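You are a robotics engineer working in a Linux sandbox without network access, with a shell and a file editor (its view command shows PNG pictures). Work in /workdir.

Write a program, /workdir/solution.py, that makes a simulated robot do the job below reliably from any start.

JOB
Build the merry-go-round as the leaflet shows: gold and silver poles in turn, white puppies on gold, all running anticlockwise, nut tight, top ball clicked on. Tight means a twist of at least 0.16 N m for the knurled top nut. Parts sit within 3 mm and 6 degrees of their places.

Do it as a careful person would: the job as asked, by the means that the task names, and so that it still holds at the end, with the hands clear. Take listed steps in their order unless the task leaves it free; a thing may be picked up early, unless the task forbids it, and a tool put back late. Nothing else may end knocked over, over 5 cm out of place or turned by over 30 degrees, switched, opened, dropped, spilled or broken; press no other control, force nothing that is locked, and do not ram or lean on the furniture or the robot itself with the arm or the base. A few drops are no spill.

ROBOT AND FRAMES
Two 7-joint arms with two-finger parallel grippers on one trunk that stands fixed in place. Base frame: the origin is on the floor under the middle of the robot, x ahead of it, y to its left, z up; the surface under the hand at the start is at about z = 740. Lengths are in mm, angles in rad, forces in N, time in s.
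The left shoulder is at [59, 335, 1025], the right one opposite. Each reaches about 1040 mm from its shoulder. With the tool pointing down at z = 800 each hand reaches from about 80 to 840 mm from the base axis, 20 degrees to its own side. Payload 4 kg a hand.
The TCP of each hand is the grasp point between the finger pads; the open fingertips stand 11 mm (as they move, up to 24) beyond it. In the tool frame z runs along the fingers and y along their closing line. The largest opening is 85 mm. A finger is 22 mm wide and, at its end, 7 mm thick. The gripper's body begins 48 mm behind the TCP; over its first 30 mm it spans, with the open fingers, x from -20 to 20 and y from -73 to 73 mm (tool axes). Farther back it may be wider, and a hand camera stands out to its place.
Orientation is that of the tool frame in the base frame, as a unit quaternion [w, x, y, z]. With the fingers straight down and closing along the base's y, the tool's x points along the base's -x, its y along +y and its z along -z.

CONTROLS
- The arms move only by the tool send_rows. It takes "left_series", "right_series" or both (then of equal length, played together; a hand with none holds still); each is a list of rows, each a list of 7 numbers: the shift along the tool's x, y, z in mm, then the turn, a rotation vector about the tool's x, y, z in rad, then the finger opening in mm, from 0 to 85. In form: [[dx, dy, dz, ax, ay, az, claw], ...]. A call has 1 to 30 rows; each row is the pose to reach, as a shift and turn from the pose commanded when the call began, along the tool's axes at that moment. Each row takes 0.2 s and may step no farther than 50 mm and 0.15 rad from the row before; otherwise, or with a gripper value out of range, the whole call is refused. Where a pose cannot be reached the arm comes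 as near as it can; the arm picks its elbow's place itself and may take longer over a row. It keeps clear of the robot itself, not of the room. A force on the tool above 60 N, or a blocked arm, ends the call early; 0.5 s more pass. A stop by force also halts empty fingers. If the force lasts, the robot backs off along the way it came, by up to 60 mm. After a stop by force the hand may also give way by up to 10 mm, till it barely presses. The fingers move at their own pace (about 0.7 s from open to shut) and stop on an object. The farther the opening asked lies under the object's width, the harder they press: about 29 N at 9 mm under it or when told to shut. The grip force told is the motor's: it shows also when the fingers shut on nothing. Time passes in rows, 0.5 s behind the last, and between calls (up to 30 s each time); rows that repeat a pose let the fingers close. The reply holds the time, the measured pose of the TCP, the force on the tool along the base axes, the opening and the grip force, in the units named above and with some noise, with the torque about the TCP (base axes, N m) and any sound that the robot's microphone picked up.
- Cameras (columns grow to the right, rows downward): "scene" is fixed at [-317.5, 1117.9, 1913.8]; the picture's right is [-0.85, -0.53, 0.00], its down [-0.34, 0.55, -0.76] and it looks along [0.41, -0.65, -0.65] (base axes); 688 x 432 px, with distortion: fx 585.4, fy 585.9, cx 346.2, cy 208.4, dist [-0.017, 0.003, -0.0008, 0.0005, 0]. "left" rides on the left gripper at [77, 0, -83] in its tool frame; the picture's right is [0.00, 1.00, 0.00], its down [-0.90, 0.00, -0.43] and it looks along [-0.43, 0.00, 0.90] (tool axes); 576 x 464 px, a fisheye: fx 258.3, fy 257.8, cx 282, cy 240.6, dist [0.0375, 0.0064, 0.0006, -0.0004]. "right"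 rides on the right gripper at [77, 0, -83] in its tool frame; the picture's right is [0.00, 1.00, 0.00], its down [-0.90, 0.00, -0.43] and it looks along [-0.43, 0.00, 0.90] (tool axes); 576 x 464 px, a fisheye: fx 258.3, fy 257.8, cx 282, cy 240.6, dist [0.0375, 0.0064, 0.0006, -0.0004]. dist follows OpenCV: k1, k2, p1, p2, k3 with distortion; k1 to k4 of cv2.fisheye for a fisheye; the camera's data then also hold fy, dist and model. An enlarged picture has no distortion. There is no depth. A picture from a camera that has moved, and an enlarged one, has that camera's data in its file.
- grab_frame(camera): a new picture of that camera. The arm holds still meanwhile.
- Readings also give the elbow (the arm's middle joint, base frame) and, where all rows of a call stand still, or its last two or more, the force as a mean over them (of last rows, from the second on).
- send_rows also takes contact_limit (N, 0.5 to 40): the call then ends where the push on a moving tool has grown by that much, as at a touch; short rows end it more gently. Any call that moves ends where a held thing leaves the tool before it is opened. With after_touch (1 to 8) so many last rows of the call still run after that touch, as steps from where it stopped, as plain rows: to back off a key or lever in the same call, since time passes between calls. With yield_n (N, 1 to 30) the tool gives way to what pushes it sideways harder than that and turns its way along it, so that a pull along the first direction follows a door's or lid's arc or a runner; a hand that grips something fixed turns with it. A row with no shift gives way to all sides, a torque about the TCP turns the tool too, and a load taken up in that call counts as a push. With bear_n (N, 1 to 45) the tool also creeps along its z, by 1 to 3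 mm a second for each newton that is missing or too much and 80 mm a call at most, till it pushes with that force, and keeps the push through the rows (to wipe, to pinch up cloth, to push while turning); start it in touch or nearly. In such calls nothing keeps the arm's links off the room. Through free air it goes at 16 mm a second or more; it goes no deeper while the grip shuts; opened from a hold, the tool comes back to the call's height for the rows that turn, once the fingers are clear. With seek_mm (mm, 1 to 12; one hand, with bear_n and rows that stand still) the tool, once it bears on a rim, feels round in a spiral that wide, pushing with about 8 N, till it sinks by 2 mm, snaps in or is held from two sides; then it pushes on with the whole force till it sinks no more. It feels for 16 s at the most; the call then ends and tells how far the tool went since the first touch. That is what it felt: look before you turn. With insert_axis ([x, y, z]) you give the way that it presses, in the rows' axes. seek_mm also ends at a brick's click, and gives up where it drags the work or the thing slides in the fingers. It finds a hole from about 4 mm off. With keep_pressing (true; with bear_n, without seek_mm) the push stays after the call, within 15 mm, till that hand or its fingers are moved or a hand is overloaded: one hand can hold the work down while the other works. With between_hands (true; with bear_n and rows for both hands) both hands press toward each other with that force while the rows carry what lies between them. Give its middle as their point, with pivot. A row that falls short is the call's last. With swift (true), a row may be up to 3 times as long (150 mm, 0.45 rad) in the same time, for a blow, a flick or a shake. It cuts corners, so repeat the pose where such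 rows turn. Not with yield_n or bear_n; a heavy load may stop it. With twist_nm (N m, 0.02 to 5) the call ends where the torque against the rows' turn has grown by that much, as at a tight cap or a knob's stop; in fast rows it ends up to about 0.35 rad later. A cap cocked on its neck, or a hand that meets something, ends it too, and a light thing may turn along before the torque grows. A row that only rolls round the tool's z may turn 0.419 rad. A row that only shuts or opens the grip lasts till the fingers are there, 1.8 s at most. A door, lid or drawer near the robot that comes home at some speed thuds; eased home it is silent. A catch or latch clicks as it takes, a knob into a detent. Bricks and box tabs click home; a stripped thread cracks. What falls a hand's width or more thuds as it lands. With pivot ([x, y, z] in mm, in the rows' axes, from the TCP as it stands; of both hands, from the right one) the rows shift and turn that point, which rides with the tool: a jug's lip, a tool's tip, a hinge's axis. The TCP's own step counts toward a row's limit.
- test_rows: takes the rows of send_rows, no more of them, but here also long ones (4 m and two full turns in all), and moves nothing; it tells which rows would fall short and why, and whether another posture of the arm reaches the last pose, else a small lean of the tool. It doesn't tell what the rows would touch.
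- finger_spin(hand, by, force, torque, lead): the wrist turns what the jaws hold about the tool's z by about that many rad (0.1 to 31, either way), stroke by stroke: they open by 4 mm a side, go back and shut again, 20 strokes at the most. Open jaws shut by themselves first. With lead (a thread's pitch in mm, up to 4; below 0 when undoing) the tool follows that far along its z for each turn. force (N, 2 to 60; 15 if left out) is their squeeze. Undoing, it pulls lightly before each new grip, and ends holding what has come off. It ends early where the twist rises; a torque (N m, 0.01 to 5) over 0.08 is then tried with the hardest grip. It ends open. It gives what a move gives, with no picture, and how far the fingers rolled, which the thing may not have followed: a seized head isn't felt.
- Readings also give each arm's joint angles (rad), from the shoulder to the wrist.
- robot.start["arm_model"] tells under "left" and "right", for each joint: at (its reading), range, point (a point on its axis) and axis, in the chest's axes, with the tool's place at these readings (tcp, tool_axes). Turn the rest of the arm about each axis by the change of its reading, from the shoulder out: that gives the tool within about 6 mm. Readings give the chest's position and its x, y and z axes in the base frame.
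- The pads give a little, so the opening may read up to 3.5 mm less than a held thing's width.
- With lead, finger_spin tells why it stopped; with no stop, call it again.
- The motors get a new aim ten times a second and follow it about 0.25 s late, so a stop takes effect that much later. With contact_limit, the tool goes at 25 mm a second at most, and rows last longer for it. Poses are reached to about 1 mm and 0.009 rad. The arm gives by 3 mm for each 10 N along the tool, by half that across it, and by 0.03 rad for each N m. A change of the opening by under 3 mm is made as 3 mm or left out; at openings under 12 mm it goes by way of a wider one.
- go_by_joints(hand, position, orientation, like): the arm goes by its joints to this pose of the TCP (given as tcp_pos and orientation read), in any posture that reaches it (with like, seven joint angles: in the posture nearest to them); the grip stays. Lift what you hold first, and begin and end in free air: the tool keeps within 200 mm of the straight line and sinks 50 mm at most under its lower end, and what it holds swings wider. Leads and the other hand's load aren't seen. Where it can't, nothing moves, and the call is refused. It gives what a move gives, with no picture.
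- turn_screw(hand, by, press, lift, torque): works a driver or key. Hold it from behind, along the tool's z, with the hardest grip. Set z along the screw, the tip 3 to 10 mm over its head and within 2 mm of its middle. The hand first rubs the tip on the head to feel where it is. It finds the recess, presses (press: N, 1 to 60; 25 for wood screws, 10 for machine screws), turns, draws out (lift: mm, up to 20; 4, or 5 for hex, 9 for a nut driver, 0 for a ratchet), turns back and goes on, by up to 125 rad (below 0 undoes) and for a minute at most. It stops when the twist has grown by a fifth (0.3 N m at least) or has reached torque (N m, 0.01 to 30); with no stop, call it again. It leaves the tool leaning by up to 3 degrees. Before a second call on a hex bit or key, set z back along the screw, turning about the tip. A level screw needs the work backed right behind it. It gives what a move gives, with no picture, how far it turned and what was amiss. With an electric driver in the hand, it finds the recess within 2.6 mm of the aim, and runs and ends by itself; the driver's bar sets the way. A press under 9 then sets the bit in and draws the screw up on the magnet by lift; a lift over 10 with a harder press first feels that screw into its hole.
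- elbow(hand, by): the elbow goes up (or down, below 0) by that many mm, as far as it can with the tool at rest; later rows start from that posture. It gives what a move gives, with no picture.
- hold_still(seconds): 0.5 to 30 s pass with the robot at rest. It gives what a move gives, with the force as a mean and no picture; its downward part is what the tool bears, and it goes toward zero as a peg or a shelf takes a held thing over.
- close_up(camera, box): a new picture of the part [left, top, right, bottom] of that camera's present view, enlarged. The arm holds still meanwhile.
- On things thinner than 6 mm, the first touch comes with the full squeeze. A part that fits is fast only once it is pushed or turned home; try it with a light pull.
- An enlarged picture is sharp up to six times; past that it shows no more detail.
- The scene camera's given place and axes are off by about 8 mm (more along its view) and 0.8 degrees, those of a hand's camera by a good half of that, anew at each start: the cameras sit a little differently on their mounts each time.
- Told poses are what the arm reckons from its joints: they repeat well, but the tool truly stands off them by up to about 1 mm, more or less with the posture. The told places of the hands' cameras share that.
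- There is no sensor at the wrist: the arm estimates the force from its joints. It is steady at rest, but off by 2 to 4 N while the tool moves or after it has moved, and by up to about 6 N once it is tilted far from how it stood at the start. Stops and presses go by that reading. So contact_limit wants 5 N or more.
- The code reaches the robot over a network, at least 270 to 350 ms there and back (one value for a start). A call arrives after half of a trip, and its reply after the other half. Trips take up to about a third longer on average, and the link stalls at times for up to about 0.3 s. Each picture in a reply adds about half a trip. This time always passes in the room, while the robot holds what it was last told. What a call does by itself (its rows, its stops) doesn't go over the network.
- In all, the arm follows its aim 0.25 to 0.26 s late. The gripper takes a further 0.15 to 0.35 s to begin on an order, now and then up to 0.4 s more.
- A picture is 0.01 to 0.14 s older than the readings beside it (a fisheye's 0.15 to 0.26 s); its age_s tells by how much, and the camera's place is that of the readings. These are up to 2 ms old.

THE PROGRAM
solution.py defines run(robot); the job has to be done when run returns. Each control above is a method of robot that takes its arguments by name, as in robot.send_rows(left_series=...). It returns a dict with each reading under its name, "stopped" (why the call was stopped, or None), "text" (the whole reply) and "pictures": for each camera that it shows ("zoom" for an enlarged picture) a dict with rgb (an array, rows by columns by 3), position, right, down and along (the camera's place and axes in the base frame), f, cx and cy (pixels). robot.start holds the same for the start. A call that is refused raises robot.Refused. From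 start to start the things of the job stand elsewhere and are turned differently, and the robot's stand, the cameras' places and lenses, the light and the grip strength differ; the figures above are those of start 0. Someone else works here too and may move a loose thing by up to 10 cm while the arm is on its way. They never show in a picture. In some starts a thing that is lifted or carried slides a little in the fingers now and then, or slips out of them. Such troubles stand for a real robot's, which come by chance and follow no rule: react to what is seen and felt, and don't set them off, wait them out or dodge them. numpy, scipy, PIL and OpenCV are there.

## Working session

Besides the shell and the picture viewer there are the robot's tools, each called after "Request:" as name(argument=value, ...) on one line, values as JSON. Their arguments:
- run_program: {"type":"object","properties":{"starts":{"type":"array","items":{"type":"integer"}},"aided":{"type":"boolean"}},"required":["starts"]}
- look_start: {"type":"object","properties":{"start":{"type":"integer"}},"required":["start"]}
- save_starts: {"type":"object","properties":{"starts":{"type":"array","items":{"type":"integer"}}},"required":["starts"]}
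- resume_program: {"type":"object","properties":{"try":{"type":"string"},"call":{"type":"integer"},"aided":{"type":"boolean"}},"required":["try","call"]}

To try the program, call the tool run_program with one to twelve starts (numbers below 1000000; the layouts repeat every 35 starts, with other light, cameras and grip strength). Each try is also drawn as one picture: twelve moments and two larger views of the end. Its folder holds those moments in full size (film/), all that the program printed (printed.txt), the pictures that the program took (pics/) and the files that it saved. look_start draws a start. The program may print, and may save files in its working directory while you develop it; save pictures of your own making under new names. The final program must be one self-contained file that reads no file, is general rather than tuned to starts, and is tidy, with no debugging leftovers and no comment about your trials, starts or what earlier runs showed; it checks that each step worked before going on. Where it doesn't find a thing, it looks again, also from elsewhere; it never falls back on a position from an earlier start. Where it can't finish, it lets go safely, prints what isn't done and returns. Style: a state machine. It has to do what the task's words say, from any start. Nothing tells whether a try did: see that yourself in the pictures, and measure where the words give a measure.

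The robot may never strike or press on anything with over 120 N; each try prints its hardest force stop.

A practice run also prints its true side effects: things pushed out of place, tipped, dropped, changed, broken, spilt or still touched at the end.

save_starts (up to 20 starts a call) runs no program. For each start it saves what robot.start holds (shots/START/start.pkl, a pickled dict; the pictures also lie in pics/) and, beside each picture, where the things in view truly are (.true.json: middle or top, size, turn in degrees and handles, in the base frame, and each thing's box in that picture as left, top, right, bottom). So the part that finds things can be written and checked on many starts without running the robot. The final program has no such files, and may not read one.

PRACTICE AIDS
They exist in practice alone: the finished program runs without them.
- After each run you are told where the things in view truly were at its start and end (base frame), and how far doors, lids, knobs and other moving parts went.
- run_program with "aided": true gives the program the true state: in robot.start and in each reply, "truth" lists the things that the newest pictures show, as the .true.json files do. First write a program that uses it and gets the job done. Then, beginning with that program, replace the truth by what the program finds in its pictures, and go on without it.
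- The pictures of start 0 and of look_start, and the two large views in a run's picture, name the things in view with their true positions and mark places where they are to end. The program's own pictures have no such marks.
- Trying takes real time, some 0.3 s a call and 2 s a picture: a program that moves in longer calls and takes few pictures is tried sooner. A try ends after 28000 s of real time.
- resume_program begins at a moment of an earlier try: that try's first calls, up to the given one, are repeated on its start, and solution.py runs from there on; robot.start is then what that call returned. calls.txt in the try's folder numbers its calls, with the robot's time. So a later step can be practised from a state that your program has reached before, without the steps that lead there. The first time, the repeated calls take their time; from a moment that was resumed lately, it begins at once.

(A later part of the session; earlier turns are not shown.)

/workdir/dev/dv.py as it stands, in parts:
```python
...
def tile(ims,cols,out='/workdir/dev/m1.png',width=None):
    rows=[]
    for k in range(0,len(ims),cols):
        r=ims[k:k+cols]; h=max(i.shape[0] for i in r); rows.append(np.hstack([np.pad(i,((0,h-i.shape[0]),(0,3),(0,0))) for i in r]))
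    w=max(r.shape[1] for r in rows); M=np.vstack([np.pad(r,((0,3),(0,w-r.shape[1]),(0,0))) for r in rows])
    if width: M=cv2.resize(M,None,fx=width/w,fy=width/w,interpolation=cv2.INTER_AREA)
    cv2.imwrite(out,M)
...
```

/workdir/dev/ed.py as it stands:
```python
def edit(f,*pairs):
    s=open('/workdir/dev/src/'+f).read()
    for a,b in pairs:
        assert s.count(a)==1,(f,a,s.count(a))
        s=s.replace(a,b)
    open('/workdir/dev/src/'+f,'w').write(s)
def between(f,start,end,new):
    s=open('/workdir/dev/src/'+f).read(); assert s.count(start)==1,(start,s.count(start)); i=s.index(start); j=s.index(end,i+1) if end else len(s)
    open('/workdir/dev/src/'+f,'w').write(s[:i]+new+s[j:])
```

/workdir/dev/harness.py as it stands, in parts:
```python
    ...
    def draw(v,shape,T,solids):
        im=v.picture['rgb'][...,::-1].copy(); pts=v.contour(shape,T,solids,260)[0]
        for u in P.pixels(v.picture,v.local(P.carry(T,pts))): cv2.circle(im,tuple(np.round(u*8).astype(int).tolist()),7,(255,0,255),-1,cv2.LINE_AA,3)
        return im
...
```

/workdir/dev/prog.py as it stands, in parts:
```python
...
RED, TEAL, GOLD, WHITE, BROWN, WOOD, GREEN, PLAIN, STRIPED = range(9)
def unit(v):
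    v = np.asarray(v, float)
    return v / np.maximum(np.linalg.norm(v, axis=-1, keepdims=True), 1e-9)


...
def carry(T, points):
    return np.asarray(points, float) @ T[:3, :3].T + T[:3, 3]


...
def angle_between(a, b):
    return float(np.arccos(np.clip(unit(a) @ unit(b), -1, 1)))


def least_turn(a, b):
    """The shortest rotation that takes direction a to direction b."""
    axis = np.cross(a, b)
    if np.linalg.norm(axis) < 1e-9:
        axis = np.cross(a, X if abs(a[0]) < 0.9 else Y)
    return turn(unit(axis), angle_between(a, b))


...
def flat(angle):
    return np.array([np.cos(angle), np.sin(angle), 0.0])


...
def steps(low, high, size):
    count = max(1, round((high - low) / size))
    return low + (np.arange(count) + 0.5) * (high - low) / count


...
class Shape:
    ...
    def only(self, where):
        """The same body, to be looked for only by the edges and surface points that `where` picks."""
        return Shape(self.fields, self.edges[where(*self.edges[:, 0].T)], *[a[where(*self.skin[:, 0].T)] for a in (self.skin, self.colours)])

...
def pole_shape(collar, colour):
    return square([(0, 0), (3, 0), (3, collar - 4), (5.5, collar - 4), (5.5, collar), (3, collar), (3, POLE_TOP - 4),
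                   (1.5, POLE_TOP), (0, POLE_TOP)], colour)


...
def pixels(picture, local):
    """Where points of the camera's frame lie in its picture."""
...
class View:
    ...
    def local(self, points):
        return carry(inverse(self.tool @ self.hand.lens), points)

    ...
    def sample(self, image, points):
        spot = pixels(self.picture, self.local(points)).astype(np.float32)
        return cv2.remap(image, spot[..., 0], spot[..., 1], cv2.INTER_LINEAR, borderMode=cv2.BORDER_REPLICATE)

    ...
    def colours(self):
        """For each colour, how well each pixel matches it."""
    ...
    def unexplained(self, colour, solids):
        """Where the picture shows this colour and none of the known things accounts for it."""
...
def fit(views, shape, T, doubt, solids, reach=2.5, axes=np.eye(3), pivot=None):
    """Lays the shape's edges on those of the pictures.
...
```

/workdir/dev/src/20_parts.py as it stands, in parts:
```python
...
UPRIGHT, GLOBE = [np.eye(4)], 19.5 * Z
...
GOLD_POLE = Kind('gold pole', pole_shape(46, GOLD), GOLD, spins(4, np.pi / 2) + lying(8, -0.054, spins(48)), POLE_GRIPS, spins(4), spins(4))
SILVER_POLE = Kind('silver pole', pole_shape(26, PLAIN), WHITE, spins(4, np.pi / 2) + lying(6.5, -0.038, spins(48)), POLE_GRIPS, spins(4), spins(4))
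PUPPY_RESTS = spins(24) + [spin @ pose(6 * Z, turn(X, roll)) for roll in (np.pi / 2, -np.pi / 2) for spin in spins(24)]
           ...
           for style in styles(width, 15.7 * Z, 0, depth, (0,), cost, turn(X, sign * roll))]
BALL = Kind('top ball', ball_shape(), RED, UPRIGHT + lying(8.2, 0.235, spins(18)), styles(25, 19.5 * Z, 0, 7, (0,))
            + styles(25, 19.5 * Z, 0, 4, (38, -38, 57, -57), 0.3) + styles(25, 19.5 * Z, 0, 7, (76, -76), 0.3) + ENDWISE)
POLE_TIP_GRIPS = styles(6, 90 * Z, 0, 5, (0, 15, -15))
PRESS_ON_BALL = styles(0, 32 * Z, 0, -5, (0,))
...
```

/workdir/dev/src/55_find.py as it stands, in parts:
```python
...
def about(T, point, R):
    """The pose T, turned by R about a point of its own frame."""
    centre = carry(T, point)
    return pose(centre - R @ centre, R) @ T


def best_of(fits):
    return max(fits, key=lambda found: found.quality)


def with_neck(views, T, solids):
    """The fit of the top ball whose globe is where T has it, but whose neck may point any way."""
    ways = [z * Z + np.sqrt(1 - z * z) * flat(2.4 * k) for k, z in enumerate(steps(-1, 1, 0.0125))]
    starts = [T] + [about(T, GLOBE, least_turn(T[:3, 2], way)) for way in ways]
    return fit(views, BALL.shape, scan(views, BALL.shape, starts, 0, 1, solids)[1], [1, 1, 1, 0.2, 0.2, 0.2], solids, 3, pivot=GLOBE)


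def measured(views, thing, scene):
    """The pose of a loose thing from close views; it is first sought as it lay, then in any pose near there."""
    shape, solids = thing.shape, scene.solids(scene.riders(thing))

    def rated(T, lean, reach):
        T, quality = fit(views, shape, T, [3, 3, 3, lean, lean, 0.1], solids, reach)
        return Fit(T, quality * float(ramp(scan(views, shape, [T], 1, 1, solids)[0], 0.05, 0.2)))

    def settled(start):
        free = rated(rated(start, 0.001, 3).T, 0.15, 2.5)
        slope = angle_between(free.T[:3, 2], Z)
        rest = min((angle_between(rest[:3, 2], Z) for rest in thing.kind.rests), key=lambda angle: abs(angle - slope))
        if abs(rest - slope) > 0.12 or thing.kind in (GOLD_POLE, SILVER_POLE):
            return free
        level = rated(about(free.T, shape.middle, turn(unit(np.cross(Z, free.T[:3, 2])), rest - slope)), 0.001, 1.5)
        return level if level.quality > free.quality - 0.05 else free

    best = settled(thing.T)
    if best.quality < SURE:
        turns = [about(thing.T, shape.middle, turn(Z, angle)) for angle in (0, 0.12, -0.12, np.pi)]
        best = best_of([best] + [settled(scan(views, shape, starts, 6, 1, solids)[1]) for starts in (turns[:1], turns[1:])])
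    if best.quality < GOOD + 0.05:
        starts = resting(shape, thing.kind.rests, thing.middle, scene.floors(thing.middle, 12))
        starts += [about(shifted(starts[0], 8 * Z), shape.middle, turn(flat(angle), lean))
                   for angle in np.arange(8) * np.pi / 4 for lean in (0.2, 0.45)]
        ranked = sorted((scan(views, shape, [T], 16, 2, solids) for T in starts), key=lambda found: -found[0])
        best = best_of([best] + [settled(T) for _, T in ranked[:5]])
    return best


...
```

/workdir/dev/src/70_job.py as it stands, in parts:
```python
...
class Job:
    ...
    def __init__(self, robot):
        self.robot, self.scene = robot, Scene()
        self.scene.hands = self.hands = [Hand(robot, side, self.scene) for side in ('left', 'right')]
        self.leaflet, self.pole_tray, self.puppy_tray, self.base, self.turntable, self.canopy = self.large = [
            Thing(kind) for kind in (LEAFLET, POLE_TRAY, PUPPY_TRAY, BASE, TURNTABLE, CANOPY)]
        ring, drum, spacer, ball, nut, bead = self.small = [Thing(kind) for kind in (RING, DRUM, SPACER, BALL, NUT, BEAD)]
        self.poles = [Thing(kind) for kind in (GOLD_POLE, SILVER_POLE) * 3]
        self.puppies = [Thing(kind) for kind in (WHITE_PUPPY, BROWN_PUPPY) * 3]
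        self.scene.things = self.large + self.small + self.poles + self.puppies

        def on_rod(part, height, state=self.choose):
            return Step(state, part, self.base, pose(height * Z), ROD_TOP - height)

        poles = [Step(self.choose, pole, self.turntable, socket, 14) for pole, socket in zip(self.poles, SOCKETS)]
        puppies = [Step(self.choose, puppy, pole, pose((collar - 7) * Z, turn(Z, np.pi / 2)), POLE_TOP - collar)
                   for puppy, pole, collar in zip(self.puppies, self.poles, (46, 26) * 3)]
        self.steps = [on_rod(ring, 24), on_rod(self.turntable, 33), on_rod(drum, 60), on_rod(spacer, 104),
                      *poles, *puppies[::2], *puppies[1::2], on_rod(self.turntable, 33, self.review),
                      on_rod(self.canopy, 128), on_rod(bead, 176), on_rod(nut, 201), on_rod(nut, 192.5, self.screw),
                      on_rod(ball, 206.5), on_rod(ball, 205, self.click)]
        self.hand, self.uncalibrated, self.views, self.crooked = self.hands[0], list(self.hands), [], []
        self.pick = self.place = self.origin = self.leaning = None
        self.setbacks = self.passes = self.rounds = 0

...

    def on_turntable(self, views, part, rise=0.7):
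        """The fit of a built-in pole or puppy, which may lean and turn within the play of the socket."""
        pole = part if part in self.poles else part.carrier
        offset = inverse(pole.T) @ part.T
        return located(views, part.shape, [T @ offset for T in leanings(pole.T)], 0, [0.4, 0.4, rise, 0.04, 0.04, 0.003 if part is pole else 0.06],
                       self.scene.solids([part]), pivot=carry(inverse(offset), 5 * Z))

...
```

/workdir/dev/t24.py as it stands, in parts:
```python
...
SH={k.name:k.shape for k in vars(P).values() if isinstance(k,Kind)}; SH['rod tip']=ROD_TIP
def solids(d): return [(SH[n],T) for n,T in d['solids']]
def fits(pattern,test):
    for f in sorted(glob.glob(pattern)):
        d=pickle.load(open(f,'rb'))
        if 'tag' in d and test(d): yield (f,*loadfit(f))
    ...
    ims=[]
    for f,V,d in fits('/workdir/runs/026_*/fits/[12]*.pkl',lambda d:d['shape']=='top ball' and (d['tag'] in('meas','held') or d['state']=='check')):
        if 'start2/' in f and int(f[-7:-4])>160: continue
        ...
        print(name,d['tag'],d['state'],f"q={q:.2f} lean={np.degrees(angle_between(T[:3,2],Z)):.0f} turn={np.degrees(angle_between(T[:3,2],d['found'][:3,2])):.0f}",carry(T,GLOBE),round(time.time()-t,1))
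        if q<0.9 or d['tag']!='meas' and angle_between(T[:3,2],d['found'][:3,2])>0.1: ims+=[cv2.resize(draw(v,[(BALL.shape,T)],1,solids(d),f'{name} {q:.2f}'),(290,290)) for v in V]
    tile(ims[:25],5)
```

```bash
cd /workdir; for s in 6 11 13; do echo == $s; grep -B4 "does not stand in its socket" runs/026_start$s/log.txt | head -40; done
```

```text
== 6
[659 t=1329 real=1688] choose brown puppy
[659 t=1329 real=1689] aim brown puppy
   loc#95 q=0.85 at [453.9  71.7 785.4] d=[-0.2  0.3 -0.3] rot=[-0.2  0.1 -0.2] lean=0.2 true-[0.1 0.4 0.7]
   loc#96 q=0.60 at [470.2 133.6 782.7] d=[-0.   0.1  0. ] rot=[-1.  -3.7  0. ] lean=3.9 true-[-0.4  1.   1.4]
  !! aim: the silver pole does not stand in its socket
--
[667 t=1344 real=1707] choose brown puppy
[667 t=1344 real=1708] aim brown puppy
   loc#97 q=0.85 at [454.   71.7 785.6] d=[0.1 0.1 0.2] rot=[-0. -0. -0.] lean=0.2 true-[0.  0.3 0.6]
   loc#98 q=0.63 at [470.3 133.6 782.9] d=[-0.   0.1  0.1] rot=[-1.1 -3.6  0. ] lean=3.8 true-[-0.6  0.9  1.3]
  !! aim: the silver pole does not stand in its socket
== 11
[527 t=1067 real=1361] choose brown puppy
[527 t=1067 real=1362] aim brown puppy
   loc#86 q=0.83 at [495.5 -42.5 785.4] d=[-0.3 -0.4 -0.1] rot=[-0.1  0.1 -0.1] lean=0.3 true-[0.5 0.6 0.8]
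   loc#87 q=0.56 at [507.3  20.4 782.7] d=[-0.  0.  0.] rot=[0.  0.1 0. ] lean=0.2 true-[-0.3  0.5  1.3]
  !! aim: the silver pole does not stand in its socket
--
[538 t=1090 real=1383] choose brown puppy
[538 t=1090 real=1384] aim brown puppy
   loc#88 q=0.86 at [495.7 -42.1 785.7] d=[0.2 0.5 0.3] rot=[0.1 0.  0. ] lean=0.2 true-[0.3 0.1 0.4]
   loc#89 q=0.60 at [507.4  20.8 783.2] d=[-0.  -0.   0.2] rot=[ 0.2 -0.   0. ] lean=0.1 true-[-0.4  0.2  0.8]
  !! aim: the silver pole does not stand in its socket
--
[574 t=1162 real=1451] choose brown puppy
[574 t=1162 real=1452] aim brown puppy
   loc#90 q=0.89 at [495.9 -42.3 785.7] d=[ 0.5 -0.1 -0. ] rot=[ 0.  -0.1 -0.1] lean=0.2 true-[0.1 0.3 0.5]
   loc#91 q=0.61 at [507.6  20.6 783. ] d=[-0.1  0.   0.1] rot=[ 0.1 -0.  -0. ] lean=0.2 true-[-0.5  0.3  1. ]
  !! aim: the silver pole does not stand in its socket
== 13
[515 t=1009 real=1379] choose brown puppy
[515 t=1009 real=1379] aim brown puppy
   loc#85 q=0.72 at [334.4  65.3 785.2] d=[-0.1  0.7 -0. ] rot=[ 0.1 -0.1 -0.1] lean=0.1 true-[-0.4 -0.3  0.8]
   loc#86 q=0.59 at [316.9   3.8 782.7] d=[-0.  0.  0.] rot=[-1.1 -2.8  0. ] lean=3.1 true-[-0.8 -0.2  1.4]
  !! aim: the silver pole does not stand in its socket
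--
[523 t=1026 real=1397] choose brown puppy
[523 t=1026 real=1398] aim brown puppy
   loc#87 q=0.77 at [334.5  65.3 785.3] d=[0.  0.  0.1] rot=[-0.  -0.   0.1] lean=0.1 true-[-0.5 -0.3  0.8]
   loc#88 q=0.58 at [317.    3.7 782.8] d=[ 0.  -0.   0.1] rot=[-1.  -2.9  0. ] lean=3.2 true-[-0.9 -0.1  1.3]
  !! aim: the silver pole does not stand in its socket
--
[559 t=1087 real=1462] choose brown puppy
[559 t=1087 real=1462] aim brown puppy
   loc#89 q=0.76 at [334.3  64.8 785.3] d=[-0.3 -0.8  0.1] rot=[0.  0.  0.1] lean=0.1 true-[-0.4  0.2  0.7]
   loc#90 q=0.66 at [317.1   3.2 782.9] d=[ 0.1 -0.   0.1] rot=[-0.9 -3.   0. ] lean=3.2 true-[-0.8  0.5  1.2]
  !! aim: the silver pole does not stand in its socket
```

```bash
cd /workdir; cat dev/mont.py; python3 dev/mont.py dev/m1.png 1 1 runs/026_start6/fits/096_aim.jpg runs/026_start11/fits/087_aim.jpg runs/026_start13/fits/086_aim.jpg; grep -h -B1 "does not stand in its socket" runs/026_*/log.txt | grep loc | awk '{print $2}' | sort | uniq -c; for s in 6 11 13 10 16; do grep -A3 "aim white puppy" runs/026_start$s/log.txt | grep loc | awk 'NR%2==0{printf "%s ", $2}'; echo; done
```

```text
import cv2,sys,numpy as np
def mont(files,cols,out,scale=1,crop=None):
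    ims=[]
    for f in files:
        im=cv2.imread(f)
        if crop: im=im[crop[1]:crop[3],crop[0]:crop[2]]
        im=cv2.resize(im,None,fx=scale,fy=scale,interpolation=cv2.INTER_CUBIC if scale>1 else cv2.INTER_AREA)
        cv2.putText(im,f.split('/')[1] if 'shots' in f else f.split('/')[-1],(5,18),0,0.6,(0,255,255),2)
        ims.append(im)
    h=max(i.shape[0] for i in ims); w=max(i.shape[1] for i in ims)
    rows=(len(ims)+cols-1)//cols
    M=np.zeros((rows*h,cols*w,3),np.uint8)
    for k,i in enumerate(ims):
        M[k//cols*h:k//cols*h+i.shape[0],k%cols*w:k%cols*w+i.shape[1]]=i
    cv2.imwrite(out,M)
if __name__=='__main__':
    mont(sys.argv[4:],int(sys.argv[2]),sys.argv[1],float(sys.argv[3]))
      2 q=0.54
      1 q=0.56
      2 q=0.57
      3 q=0.58
      2 q=0.59
      4 q=0.60
      2 q=0.61
      1 q=0.62
      3 q=0.63
      2 q=0.64
      3 q=0.65
      2 q=0.66
      3 q=0.67
      1 q=0.68
      1 q=0.70
      2 q=0.73
q=0.88 q=0.91 q=0.76 
q=0.92 q=0.93 q=0.94 
q=0.90 q=0.91 q=0.88 
q=0.96 q=0.97 q=0.92 
q=0.94 q=0.93 q=0.92 
```

View /workdir/dev/m1.png

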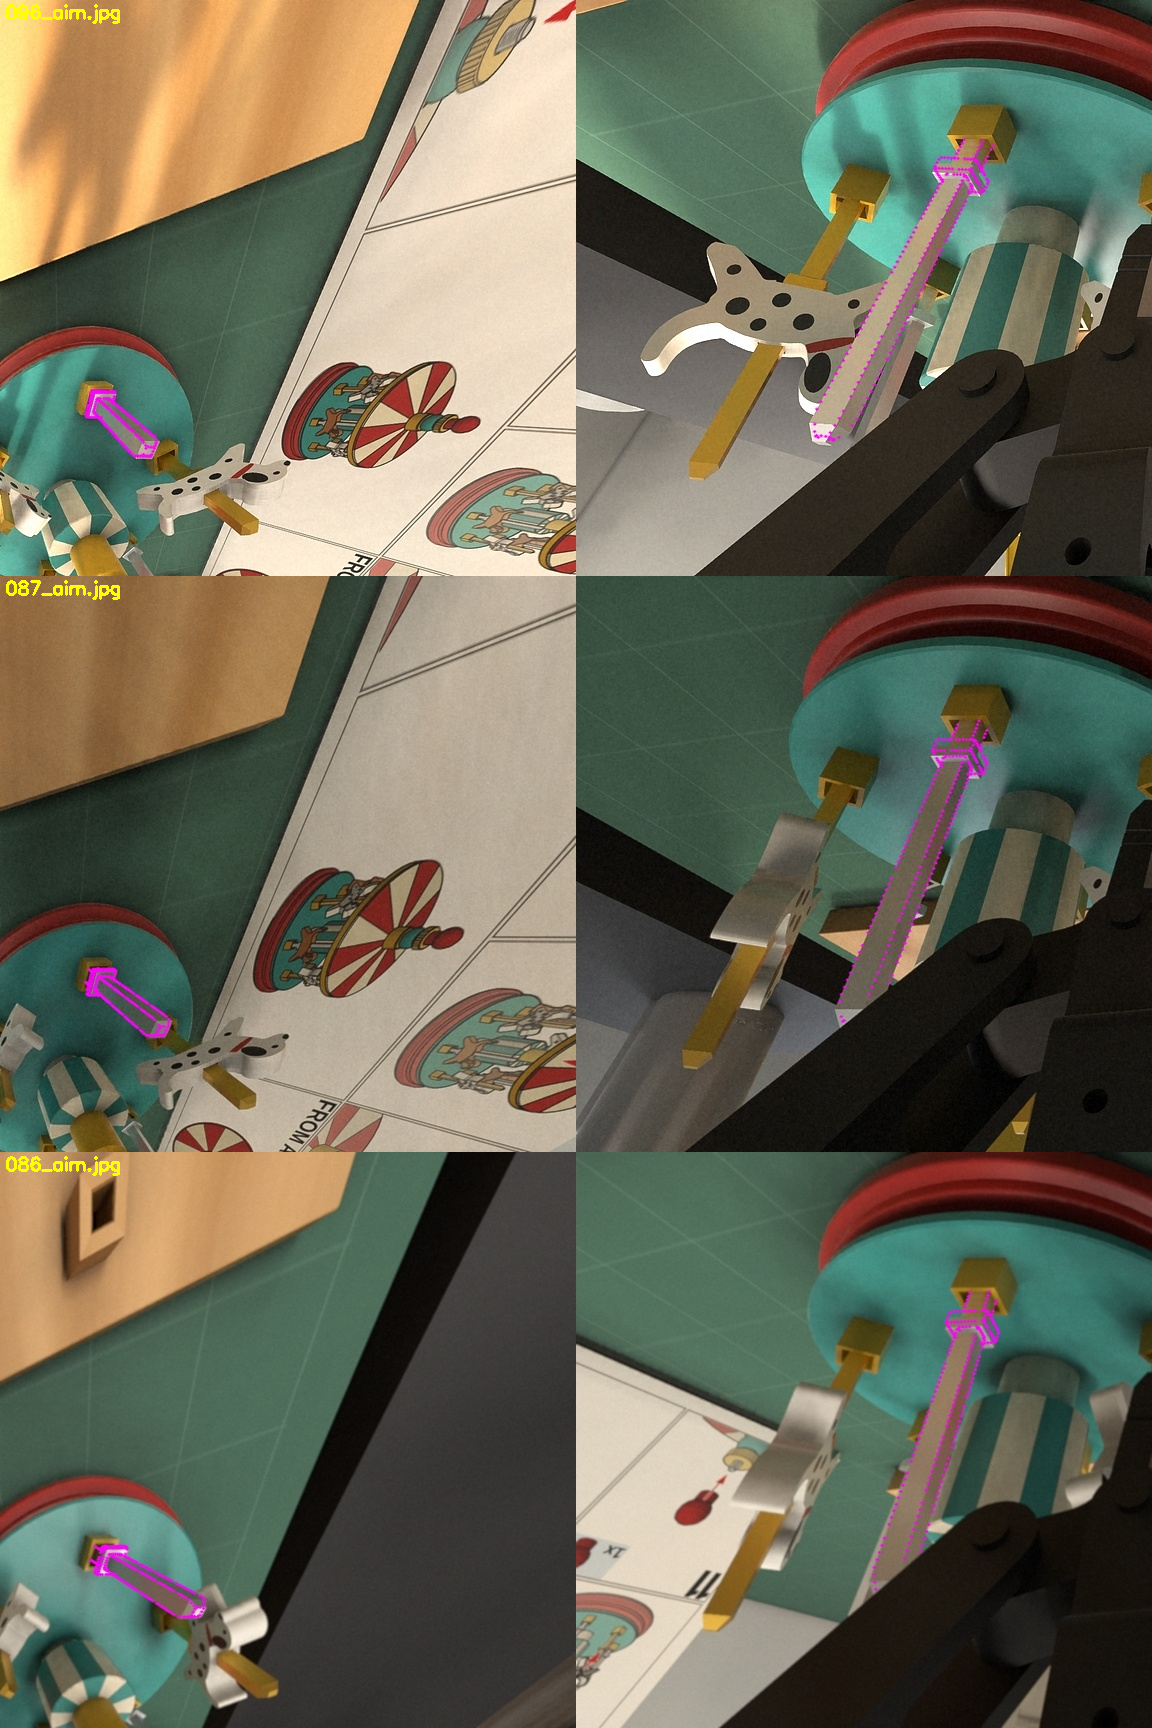

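```bash
cd /workdir/dev; cat > t25.py <<'E'
from t24 import *
import collections
ims=[]
res=collections.defaultdict(list)
n=0
for f,V,d in fits('/workdir/runs/026_start1[0136]/fits/0[6-9]*.pkl',lambda d:d['shape'] in('silver pole','gold pole') and d['tag']=='loc' and d['state']=='aim'):
    c0=26 if 'silver' in d['shape'] else 46
    out=[]
    for c in (c0-1,c0,c0+1,c0+1.5,c0+2,c0+3):
        sh=pole_shape(c,PLAIN)
        r=fit(V,sh,d['found'],[0.4,0.4,2,0.04,0.04,0.003],solids(d),2,pivot=5*Z); out.append(f'{c}: {r.quality:.2f} z{r.T[2,3]:.1f}')
    print(f[-24:],d['shape'],out)
    if n<6 and 'silver' in d['shape']:
        n+=1
        for v in V:
            im=draw(v,[(SH[d['shape']],d['found'])],3,solids(d)); u=(pixels(v.picture,v.local(carry(d['found'],22*Z)))*3).astype(int)
            im=np.pad(im,((200,200),(200,200),(0,0))); ims.append(im[u[1]+50:u[1]+350,u[0]+50:u[0]+350])
tile(ims,4)
E
python3 t25.py
```

```text
026_start10/fits/062.pkl gold pole ['45: 0.97 z779.4', '46: 0.96 z778.8', '47: 0.92 z778.0', '47.5: 0.87 z777.4', '48: 0.85 z777.0', '49: 0.81 z779.3']
026_start10/fits/069.pkl gold pole ['45: 0.96 z779.7', '46: 0.96 z779.0', '47: 0.87 z778.1', '47.5: 0.86 z777.7', '48: 0.84 z777.3', '49: 0.83 z779.2']
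026_start10/fits/076.pkl gold pole ['45: 0.93 z780.1', '46: 0.94 z779.2', '47: 0.86 z778.2', '47.5: 0.85 z777.8', '48: 0.83 z777.3', '49: 0.75 z779.8']
026_start10/fits/083.pkl silver pole ['25: 0.90 z780.9', '26: 0.93 z780.1', '27: 0.93 z779.4', '27.5: 0.88 z778.9', '28: 0.86 z778.5', '29: 0.87 z777.6']
026_start10/fits/085.pkl silver pole ['25: 0.86 z781.4', '26: 0.91 z780.6', '27: 0.93 z779.9', '27.5: 0.89 z779.4', '28: 0.88 z779.0', '29: 0.86 z778.1']
026_start10/fits/087.pkl silver pole ['25: 0.85 z781.2', '26: 0.89 z780.3', '27: 0.97 z779.6', '27.5: 0.95 z779.1', '28: 0.87 z778.6', '29: 0.89 z777.7']
026_start10/fits/095.pkl silver pole ['25: 0.89 z781.5', '26: 0.90 z780.6', '27: 0.93 z779.7', '27.5: 0.92 z779.5', '28: 0.88 z779.0', '29: 0.58 z779.7']
026_start11/fits/066.pkl gold pole ['45: 0.92 z779.9', '46: 0.91 z778.9', '47: 0.91 z778.0', '47.5: 0.94 z777.5', '48: 0.93 z777.1', '49: 0.64 z779.3']
026_start11/fits/073.pkl gold pole ['45: 0.90 z779.6', '46: 0.94 z778.9', '47: 0.86 z777.9', '47.5: 0.87 z777.4', '48: 0.62 z778.9', '49: 0.79 z779.2']
026_start11/fits/080.pkl gold pole ['45: 0.95 z779.6', '46: 0.95 z778.9', '47: 0.93 z778.4', '47.5: 0.89 z777.9', '48: 0.83 z777.3', '49: 0.82 z779.2']
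026_start11/fits/087.pkl silver pole ['25: 0.58 z778.3', '26: 0.90 z779.5', '27: 0.90 z778.6', '27.5: 0.92 z778.2', '28: 0.88 z777.7', '29: 0.83 z776.8']
026_start11/fits/089.pkl silver pole ['25: 0.91 z780.6', '26: 0.92 z779.7', '27: 0.90 z778.8', '27.5: 0.92 z778.4', '28: 0.90 z777.9', '29: 0.82 z777.0']
026_start11/fits/091.pkl silver pole ['25: 0.70 z778.9', '26: 0.96 z779.5', '27: 0.97 z778.9', '27.5: 0.95 z778.4', '28: 0.87 z777.9', '29: 0.88 z777.1']
026_start11/fits/093.pkl silver pole ['25: 0.76 z778.0', '26: 0.75 z777.4', '27: 0.73 z779.5', '27.5: 0.74 z779.0', '28: 0.71 z778.5', '29: 0.73 z777.7']
026_start13/fits/065.pkl gold pole ['45: 0.86 z779.8', '46: 0.92 z778.9', '47: 0.87 z778.1', '47.5: 0.73 z778.7', '48: 0.68 z778.8', '49: 0.75 z779.5']
026_start13/fits/072.pkl gold pole ['45: 0.91 z779.2', '46: 0.92 z778.5', '47: 0.93 z777.9', '47.5: 0.88 z777.3', '48: 0.77 z778.3', '49: 0.81 z779.0']
026_start13/fits/079.pkl gold pole ['45: 0.91 z779.3', '46: 0.90 z778.5', '47: 0.85 z777.6', '47.5: 0.86 z777.2', '48: 0.84 z776.7', '49: 0.80 z779.0']
026_start13/fits/086.pkl silver pole ['25: 0.91 z780.4', '26: 0.94 z779.5', '27: 0.94 z778.6', '27.5: 0.94 z778.2', '28: 0.93 z777.8', '29: 0.89 z776.9']
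026_start13/fits/088.pkl silver pole ['25: 0.61 z778.7', '26: 0.92 z779.7', '27: 0.96 z778.9', '27.5: 0.94 z778.5', '28: 0.90 z778.0', '29: 0.88 z777.0']
026_start13/fits/090.pkl silver pole ['25: 0.74 z778.8', '26: 0.76 z778.7', '27: 0.92 z778.7', '27.5: 0.92 z778.5', '28: 0.85 z777.9', '29: 0.87 z777.2']
026_start13/fits/092.pkl silver pole ['25: 0.71 z778.8', '26: 0.91 z779.5', '27: 0.94 z778.8', '27.5: 0.93 z778.4', '28: 0.85 z777.9', '29: 0.89 z777.1']
026_start13/fits/099.pkl silver pole ['25: 0.87 z780.1', '26: 0.96 z779.2', '27: 0.96 z778.5', '27.5: 0.93 z778.1', '28: 0.86 z777.7', '29: 0.72 z778.7']
026_start16/fits/066.pkl gold pole ['45: 0.94 z779.7', '46: 0.95 z779.0', '47: 0.86 z778.0', '47.5: 0.84 z777.5', '48: 0.85 z777.1', '49: 0.82 z779.3']
026_start16/fits/073.pkl gold pole ['45: 0.90 z779.7', '46: 0.94 z778.9', '47: 0.87 z778.1', '47.5: 0.86 z777.6', '48: 0.65 z779.0', '49: 0.81 z779.4']
026_start16/fits/080.pkl gold pole ['45: 0.91 z779.7', '46: 0.96 z778.9', '47: 0.89 z778.3', '47.5: 0.84 z778.8', '48: 0.68 z778.9', '49: 0.80 z779.5']
026_start16/fits/087.pkl silver pole ['25: 0.88 z781.1', '26: 0.90 z780.2', '27: 0.96 z779.3', '27.5: 0.95 z779.0', '28: 0.92 z778.5', '29: 0.64 z779.3']
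026_start16/fits/094.pkl silver pole ['25: 0.85 z780.3', '26: 0.93 z779.7', '27: 0.97 z779.0', '27.5: 0.95 z778.7', '28: 0.87 z778.2', '29: 0.68 z778.0']
```

View /workdir/dev/m1.png

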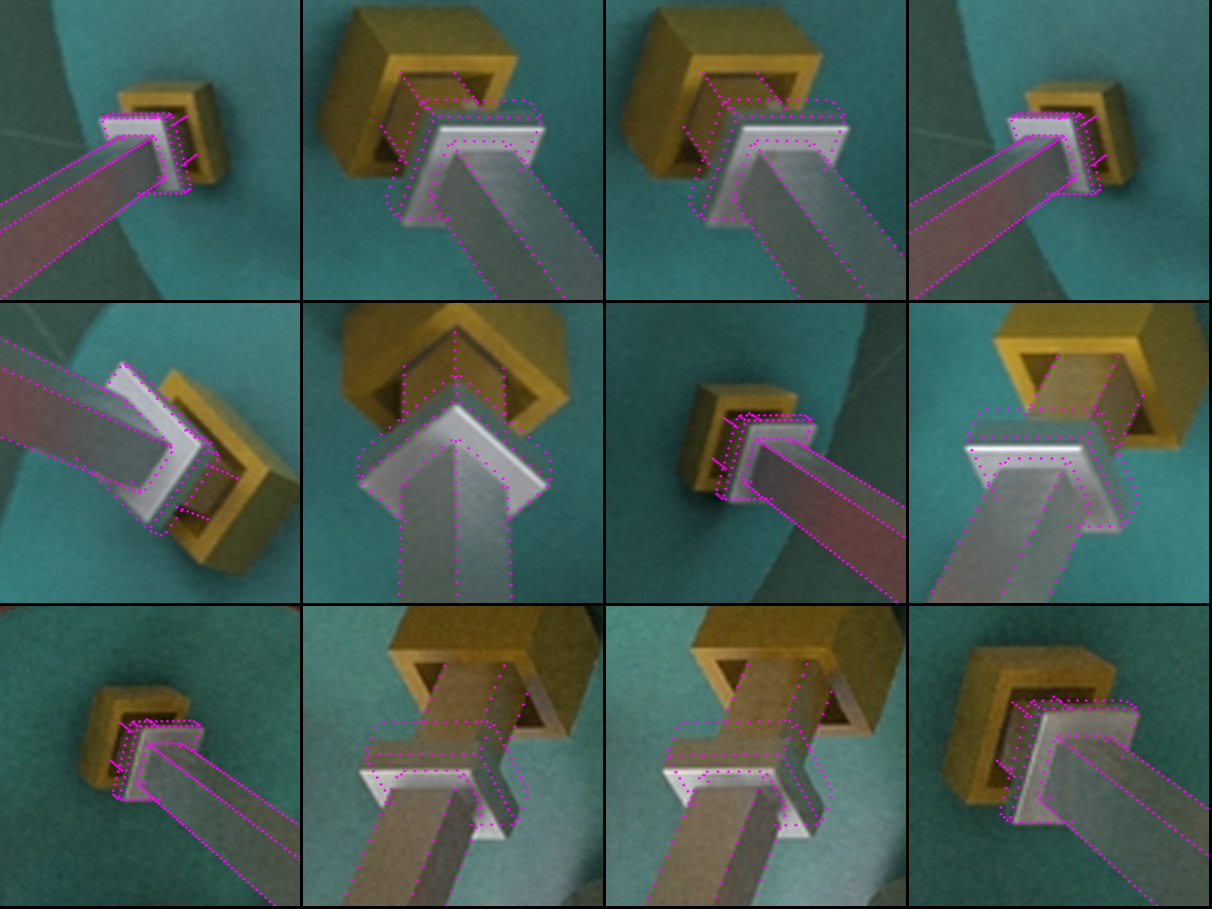

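```bash
cd /workdir/dev; cp -r src src_v4; cat ed.py; python3 - <<'E'
from ed import *
edit('20_parts.py',("pole_shape(26, PLAIN)","pole_shape(27, PLAIN)"))
edit('70_job.py',("(46, 26) * 3","(46, 27) * 3"),("def on_turntable(self, views, part, rise=0.7)","def on_turntable(self, views, part, rise=2)"))
E
python3 build.py
cat > t26.py <<'E'
from t24 import *
ims=[]
for f,V,d in fits('/workdir/runs/026_*/fits/[12]*.pkl',lambda d:d['shape']=='top ball' and d['tag']=='meas'):
    name=f.split('start')[1].replace('/fits/',':')[:-4]
    if 'start2/' in f and int(f[-7:-4])>160: continue
    if angle_between(d['T'][:3,2],Z)<0.2 and angle_between(d['found'][:3,2],Z)<0.2: continue
    print(name,len(ims)//2)
    for v in V:
        im=draw(v,[],1,text=name); ims.append(cv2.resize(im,(240,240)))
tile(ims[:36],6)
E
python3 t26.py | tr '\n' ';'
```

```text
def edit(f,*pairs):
    s=open('/workdir/dev/src/'+f).read()
    for a,b in pairs:
        assert s.count(a)==1,(f,a,s.count(a))
        s=s.replace(a,b)
    open('/workdir/dev/src/'+f,'w').write(s)
def between(f,start,end,new):
    s=open('/workdir/dev/src/'+f).read(); assert s.count(start)==1,(start,s.count(start)); i=s.index(start); j=s.index(end,i+1) if end else len(s)
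    open('/workdir/dev/src/'+f,'w').write(s[:i]+new+s[j:])
10:176 0;10:178 1;10:179 2;10:183 3;10:189 4;10:190 5;10:194 6;11:161 7;12:161 8;12:164 9;13:154 10;16:149 11;16:151 12;16:154 13;16:155 14;16:158 15;16:159 16;16:163 17;2:156 18;2:159 19;4:149 20;4:151 21;4:154 22;4:157 23;9:166 24;
```

View /workdir/dev/m1.png

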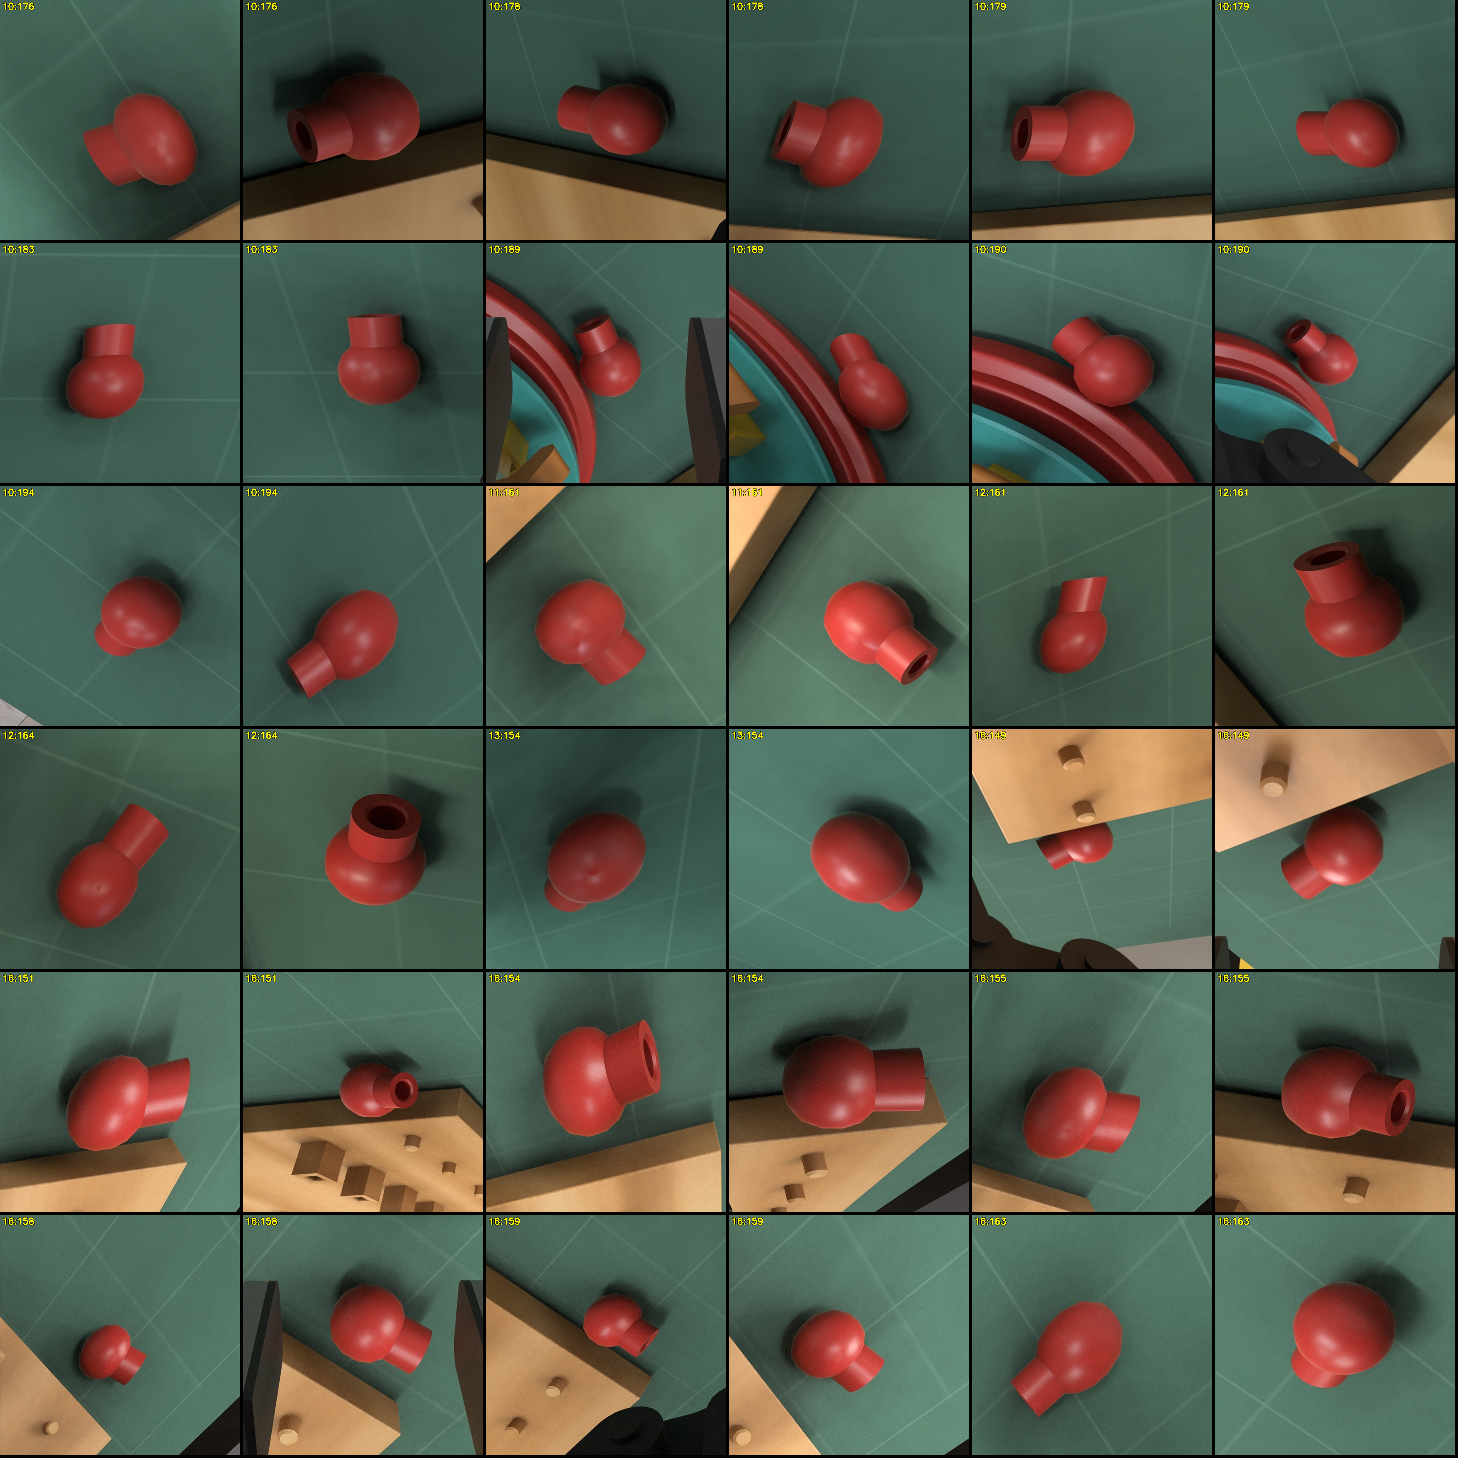

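```bash
cd /workdir/dev; python3 - <<'E'
from ed import *
edit('20_parts.py',("POLE_TIP_GRIPS =","NECK = BALL.shape.only(lambda x, y, z: z < 9.5)\nPOLE_TIP_GRIPS ="))
between('55_find.py','def with_neck','def measured','''def with_neck(views, T, solids):
    """The fit of the top ball whose globe is about where T has it; its neck is sought where red shows beside that."""
    ways = [z * Z + np.sqrt(1 - z * z) * flat(2.4 * k) for k, z in enumerate(steps(-1, 1, 0.005))]
    starts = [about(T, GLOBE, least_turn(T[:3, 2], way)) for way in ways]
    necks, merit = np.array([carry(start, NECK.skin[::3, 0]) for start in starts]), 0
    for view in views:
        beside = np.linalg.norm(np.cross(carry(T, GLOBE) - view.eye, unit(necks - view.eye)), axis=-1) > 14
        merit += (beside * view.sample(view.unexplained(RED, solids) + view.colours[RED] - 1, necks)).sum(1)
    return best_of(fit(views, BALL.shape, starts[k], [1, 1, 1, 0.2, 0.2, 0.2], solids, 3, pivot=GLOBE) for k in np.argsort(-merit)[:3])


''')
E
python3 build.py
cat > t26.py <<'E'
from t24 import *
ims=[]
for f,V,d in fits('/workdir/runs/026_*/fits/[12]*.pkl',lambda d:d['shape']=='top ball' and d['tag']=='meas'):
    name=f.split('start')[1].replace('/fits/',':')[:-4]
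    t=time.time(); S=solids(d)
    T,q=with_neck(V,d['found'],S); qn=fit(V,NECK,T,[.1,.1,.1,.001,.001,.001],S,0.5).quality
    print(name,f"q={q:.2f} neck={qn:.2f} lean={np.degrees(angle_between(T[:3,2],Z)):.0f} turn={np.degrees(angle_between(T[:3,2],d['found'][:3,2])):.0f}",carry(T,GLOBE),'old neck %.2f'%fit(V,NECK,d['found'],[.1,.1,.1,.001,.001,.001],S,0.5).quality,round(time.time()-t,1))
    if q<0.88: ims+=[cv2.resize(draw(v,[(BALL.shape,T)],1,S,f'{name} {q:.2f}'),(290,290)) for v in V]
tile(ims[:24],4)
E
python3 t26.py
```

```text
10:176 q=0.94 neck=0.87 lean=102 turn=17 [ 556.5 -434.2  751.7] old neck 0.54 0.3
10:178 q=0.97 neck=0.92 lean=102 turn=0 [ 556.4 -434.3  751.7] old neck 0.92 0.3
10:179 q=0.95 neck=0.92 lean=102 turn=0 [ 556.4 -434.5  751.7] old neck 0.89 0.3
10:183 q=0.99 neck=0.97 lean=76 turn=0 [403.1 -79.1 752.6] old neck 1.00 0.3
10:189 q=0.97 neck=0.93 lean=76 turn=1 [481.6  15.9 753. ] old neck 0.93 0.3
10:190 q=0.96 neck=0.93 lean=76 turn=1 [481.7  16.5 753. ] old neck 0.94 0.3
10:194 q=0.96 neck=0.94 lean=75 turn=2 [421.5 436.  753.3] old neck 0.98 0.3
11:161 q=0.95 neck=0.89 lean=102 turn=0 [ 443.6 -443.2  751.1] old neck 0.91 0.3
12:161 q=0.94 neck=0.86 lean=102 turn=44 [ 381.1 -366.7  752. ] old neck 0.75 0.3
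12:164 q=0.95 neck=0.91 lean=101 turn=159 [ 381.1 -366.3  752.1] old neck 0.12 0.3
13:154 q=0.95 neck=0.92 lean=75 turn=2 [ 433.9 -362.4  752.8] old neck 0.94 0.3
16:149 q=0.94 neck=0.88 lean=102 turn=109 [ 268.1 -379.2  752.5] old neck 0.00 0.4
16:151 q=0.96 neck=0.90 lean=102 turn=116 [ 267.  -378.9  752.4] old neck 0.46 0.3
16:154 q=0.95 neck=0.94 lean=102 turn=25 [ 271.3 -384.2  752.3] old neck 0.58 0.3
16:155 q=0.92 neck=0.84 lean=102 turn=111 [ 271.  -384.3  752.2] old neck 0.67 0.3
16:158 q=0.98 neck=1.00 lean=102 turn=21 [ 271.3 -384.4  752. ] old neck 0.66 0.4
16:159 q=0.98 neck=0.94 lean=101 turn=6 [ 271.  -384.3  752. ] old neck 0.66 0.4
16:163 q=0.96 neck=0.96 lean=75 turn=2 [ 662.3 -218.9  752.9] old neck 0.94 0.3
2:156 q=0.96 neck=0.92 lean=102 turn=101 [ 565.  -400.6  770. ] old neck 0.00 0.3
2:159 q=0.89 neck=0.82 lean=102 turn=102 [ 565.8 -396.5  769.4] old neck 0.00 0.4
2:162 q=0.90 neck=0.84 lean=102 turn=102 [ 564.8 -392.9  770. ] old neck 0.00 0.3
2:165 q=0.87 neck=0.81 lean=101 turn=103 [ 564.6 -388.9  770.1] old neck 0.00 0.3
2:168 q=0.97 neck=0.94 lean=102 turn=99 [ 563.  -385.3  769.9] old neck 0.00 0.3
2:171 q=0.93 neck=0.84 lean=102 turn=108 [ 563.1 -381.4  770.2] old neck 0.00 0.3
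2:174 q=0.99 neck=0.97 lean=101 turn=110 [ 562.1 -377.8  770.2] old neck 0.00 0.3
2:177 q=0.99 neck=0.95 lean=101 turn=113 [ 559.8 -374.2  770.5] old neck 0.00 0.3
2:180 q=1.00 neck=0.99 lean=101 turn=112 [ 557.6 -371.9  770.3] old neck 0.00 0.3
4:149 q=0.92 neck=0.83 lean=101 turn=27 [ 538.5 -415.9  751.9] old neck 0.60 0.3
4:151 q=0.93 neck=0.85 lean=101 turn=22 [ 538.4 -415.8  751.7] old neck 0.70 0.3
4:154 q=0.94 neck=0.91 lean=101 turn=19 [ 539.2 -416.   752.3] old neck 0.67 0.3
4:157 q=0.93 neck=0.89 lean=101 turn=28 [ 539.  -415.8  751.7] old neck 0.58 0.3
6:236 q=0.92 neck=0.96 lean=0 turn=0 [ 424.8 -288.5  777.7] old neck 0.96 0.3
9:166 q=0.91 neck=0.83 lean=102 turn=127 [ 282.1 -396.1  769.7] old neck 0.00 0.3
```

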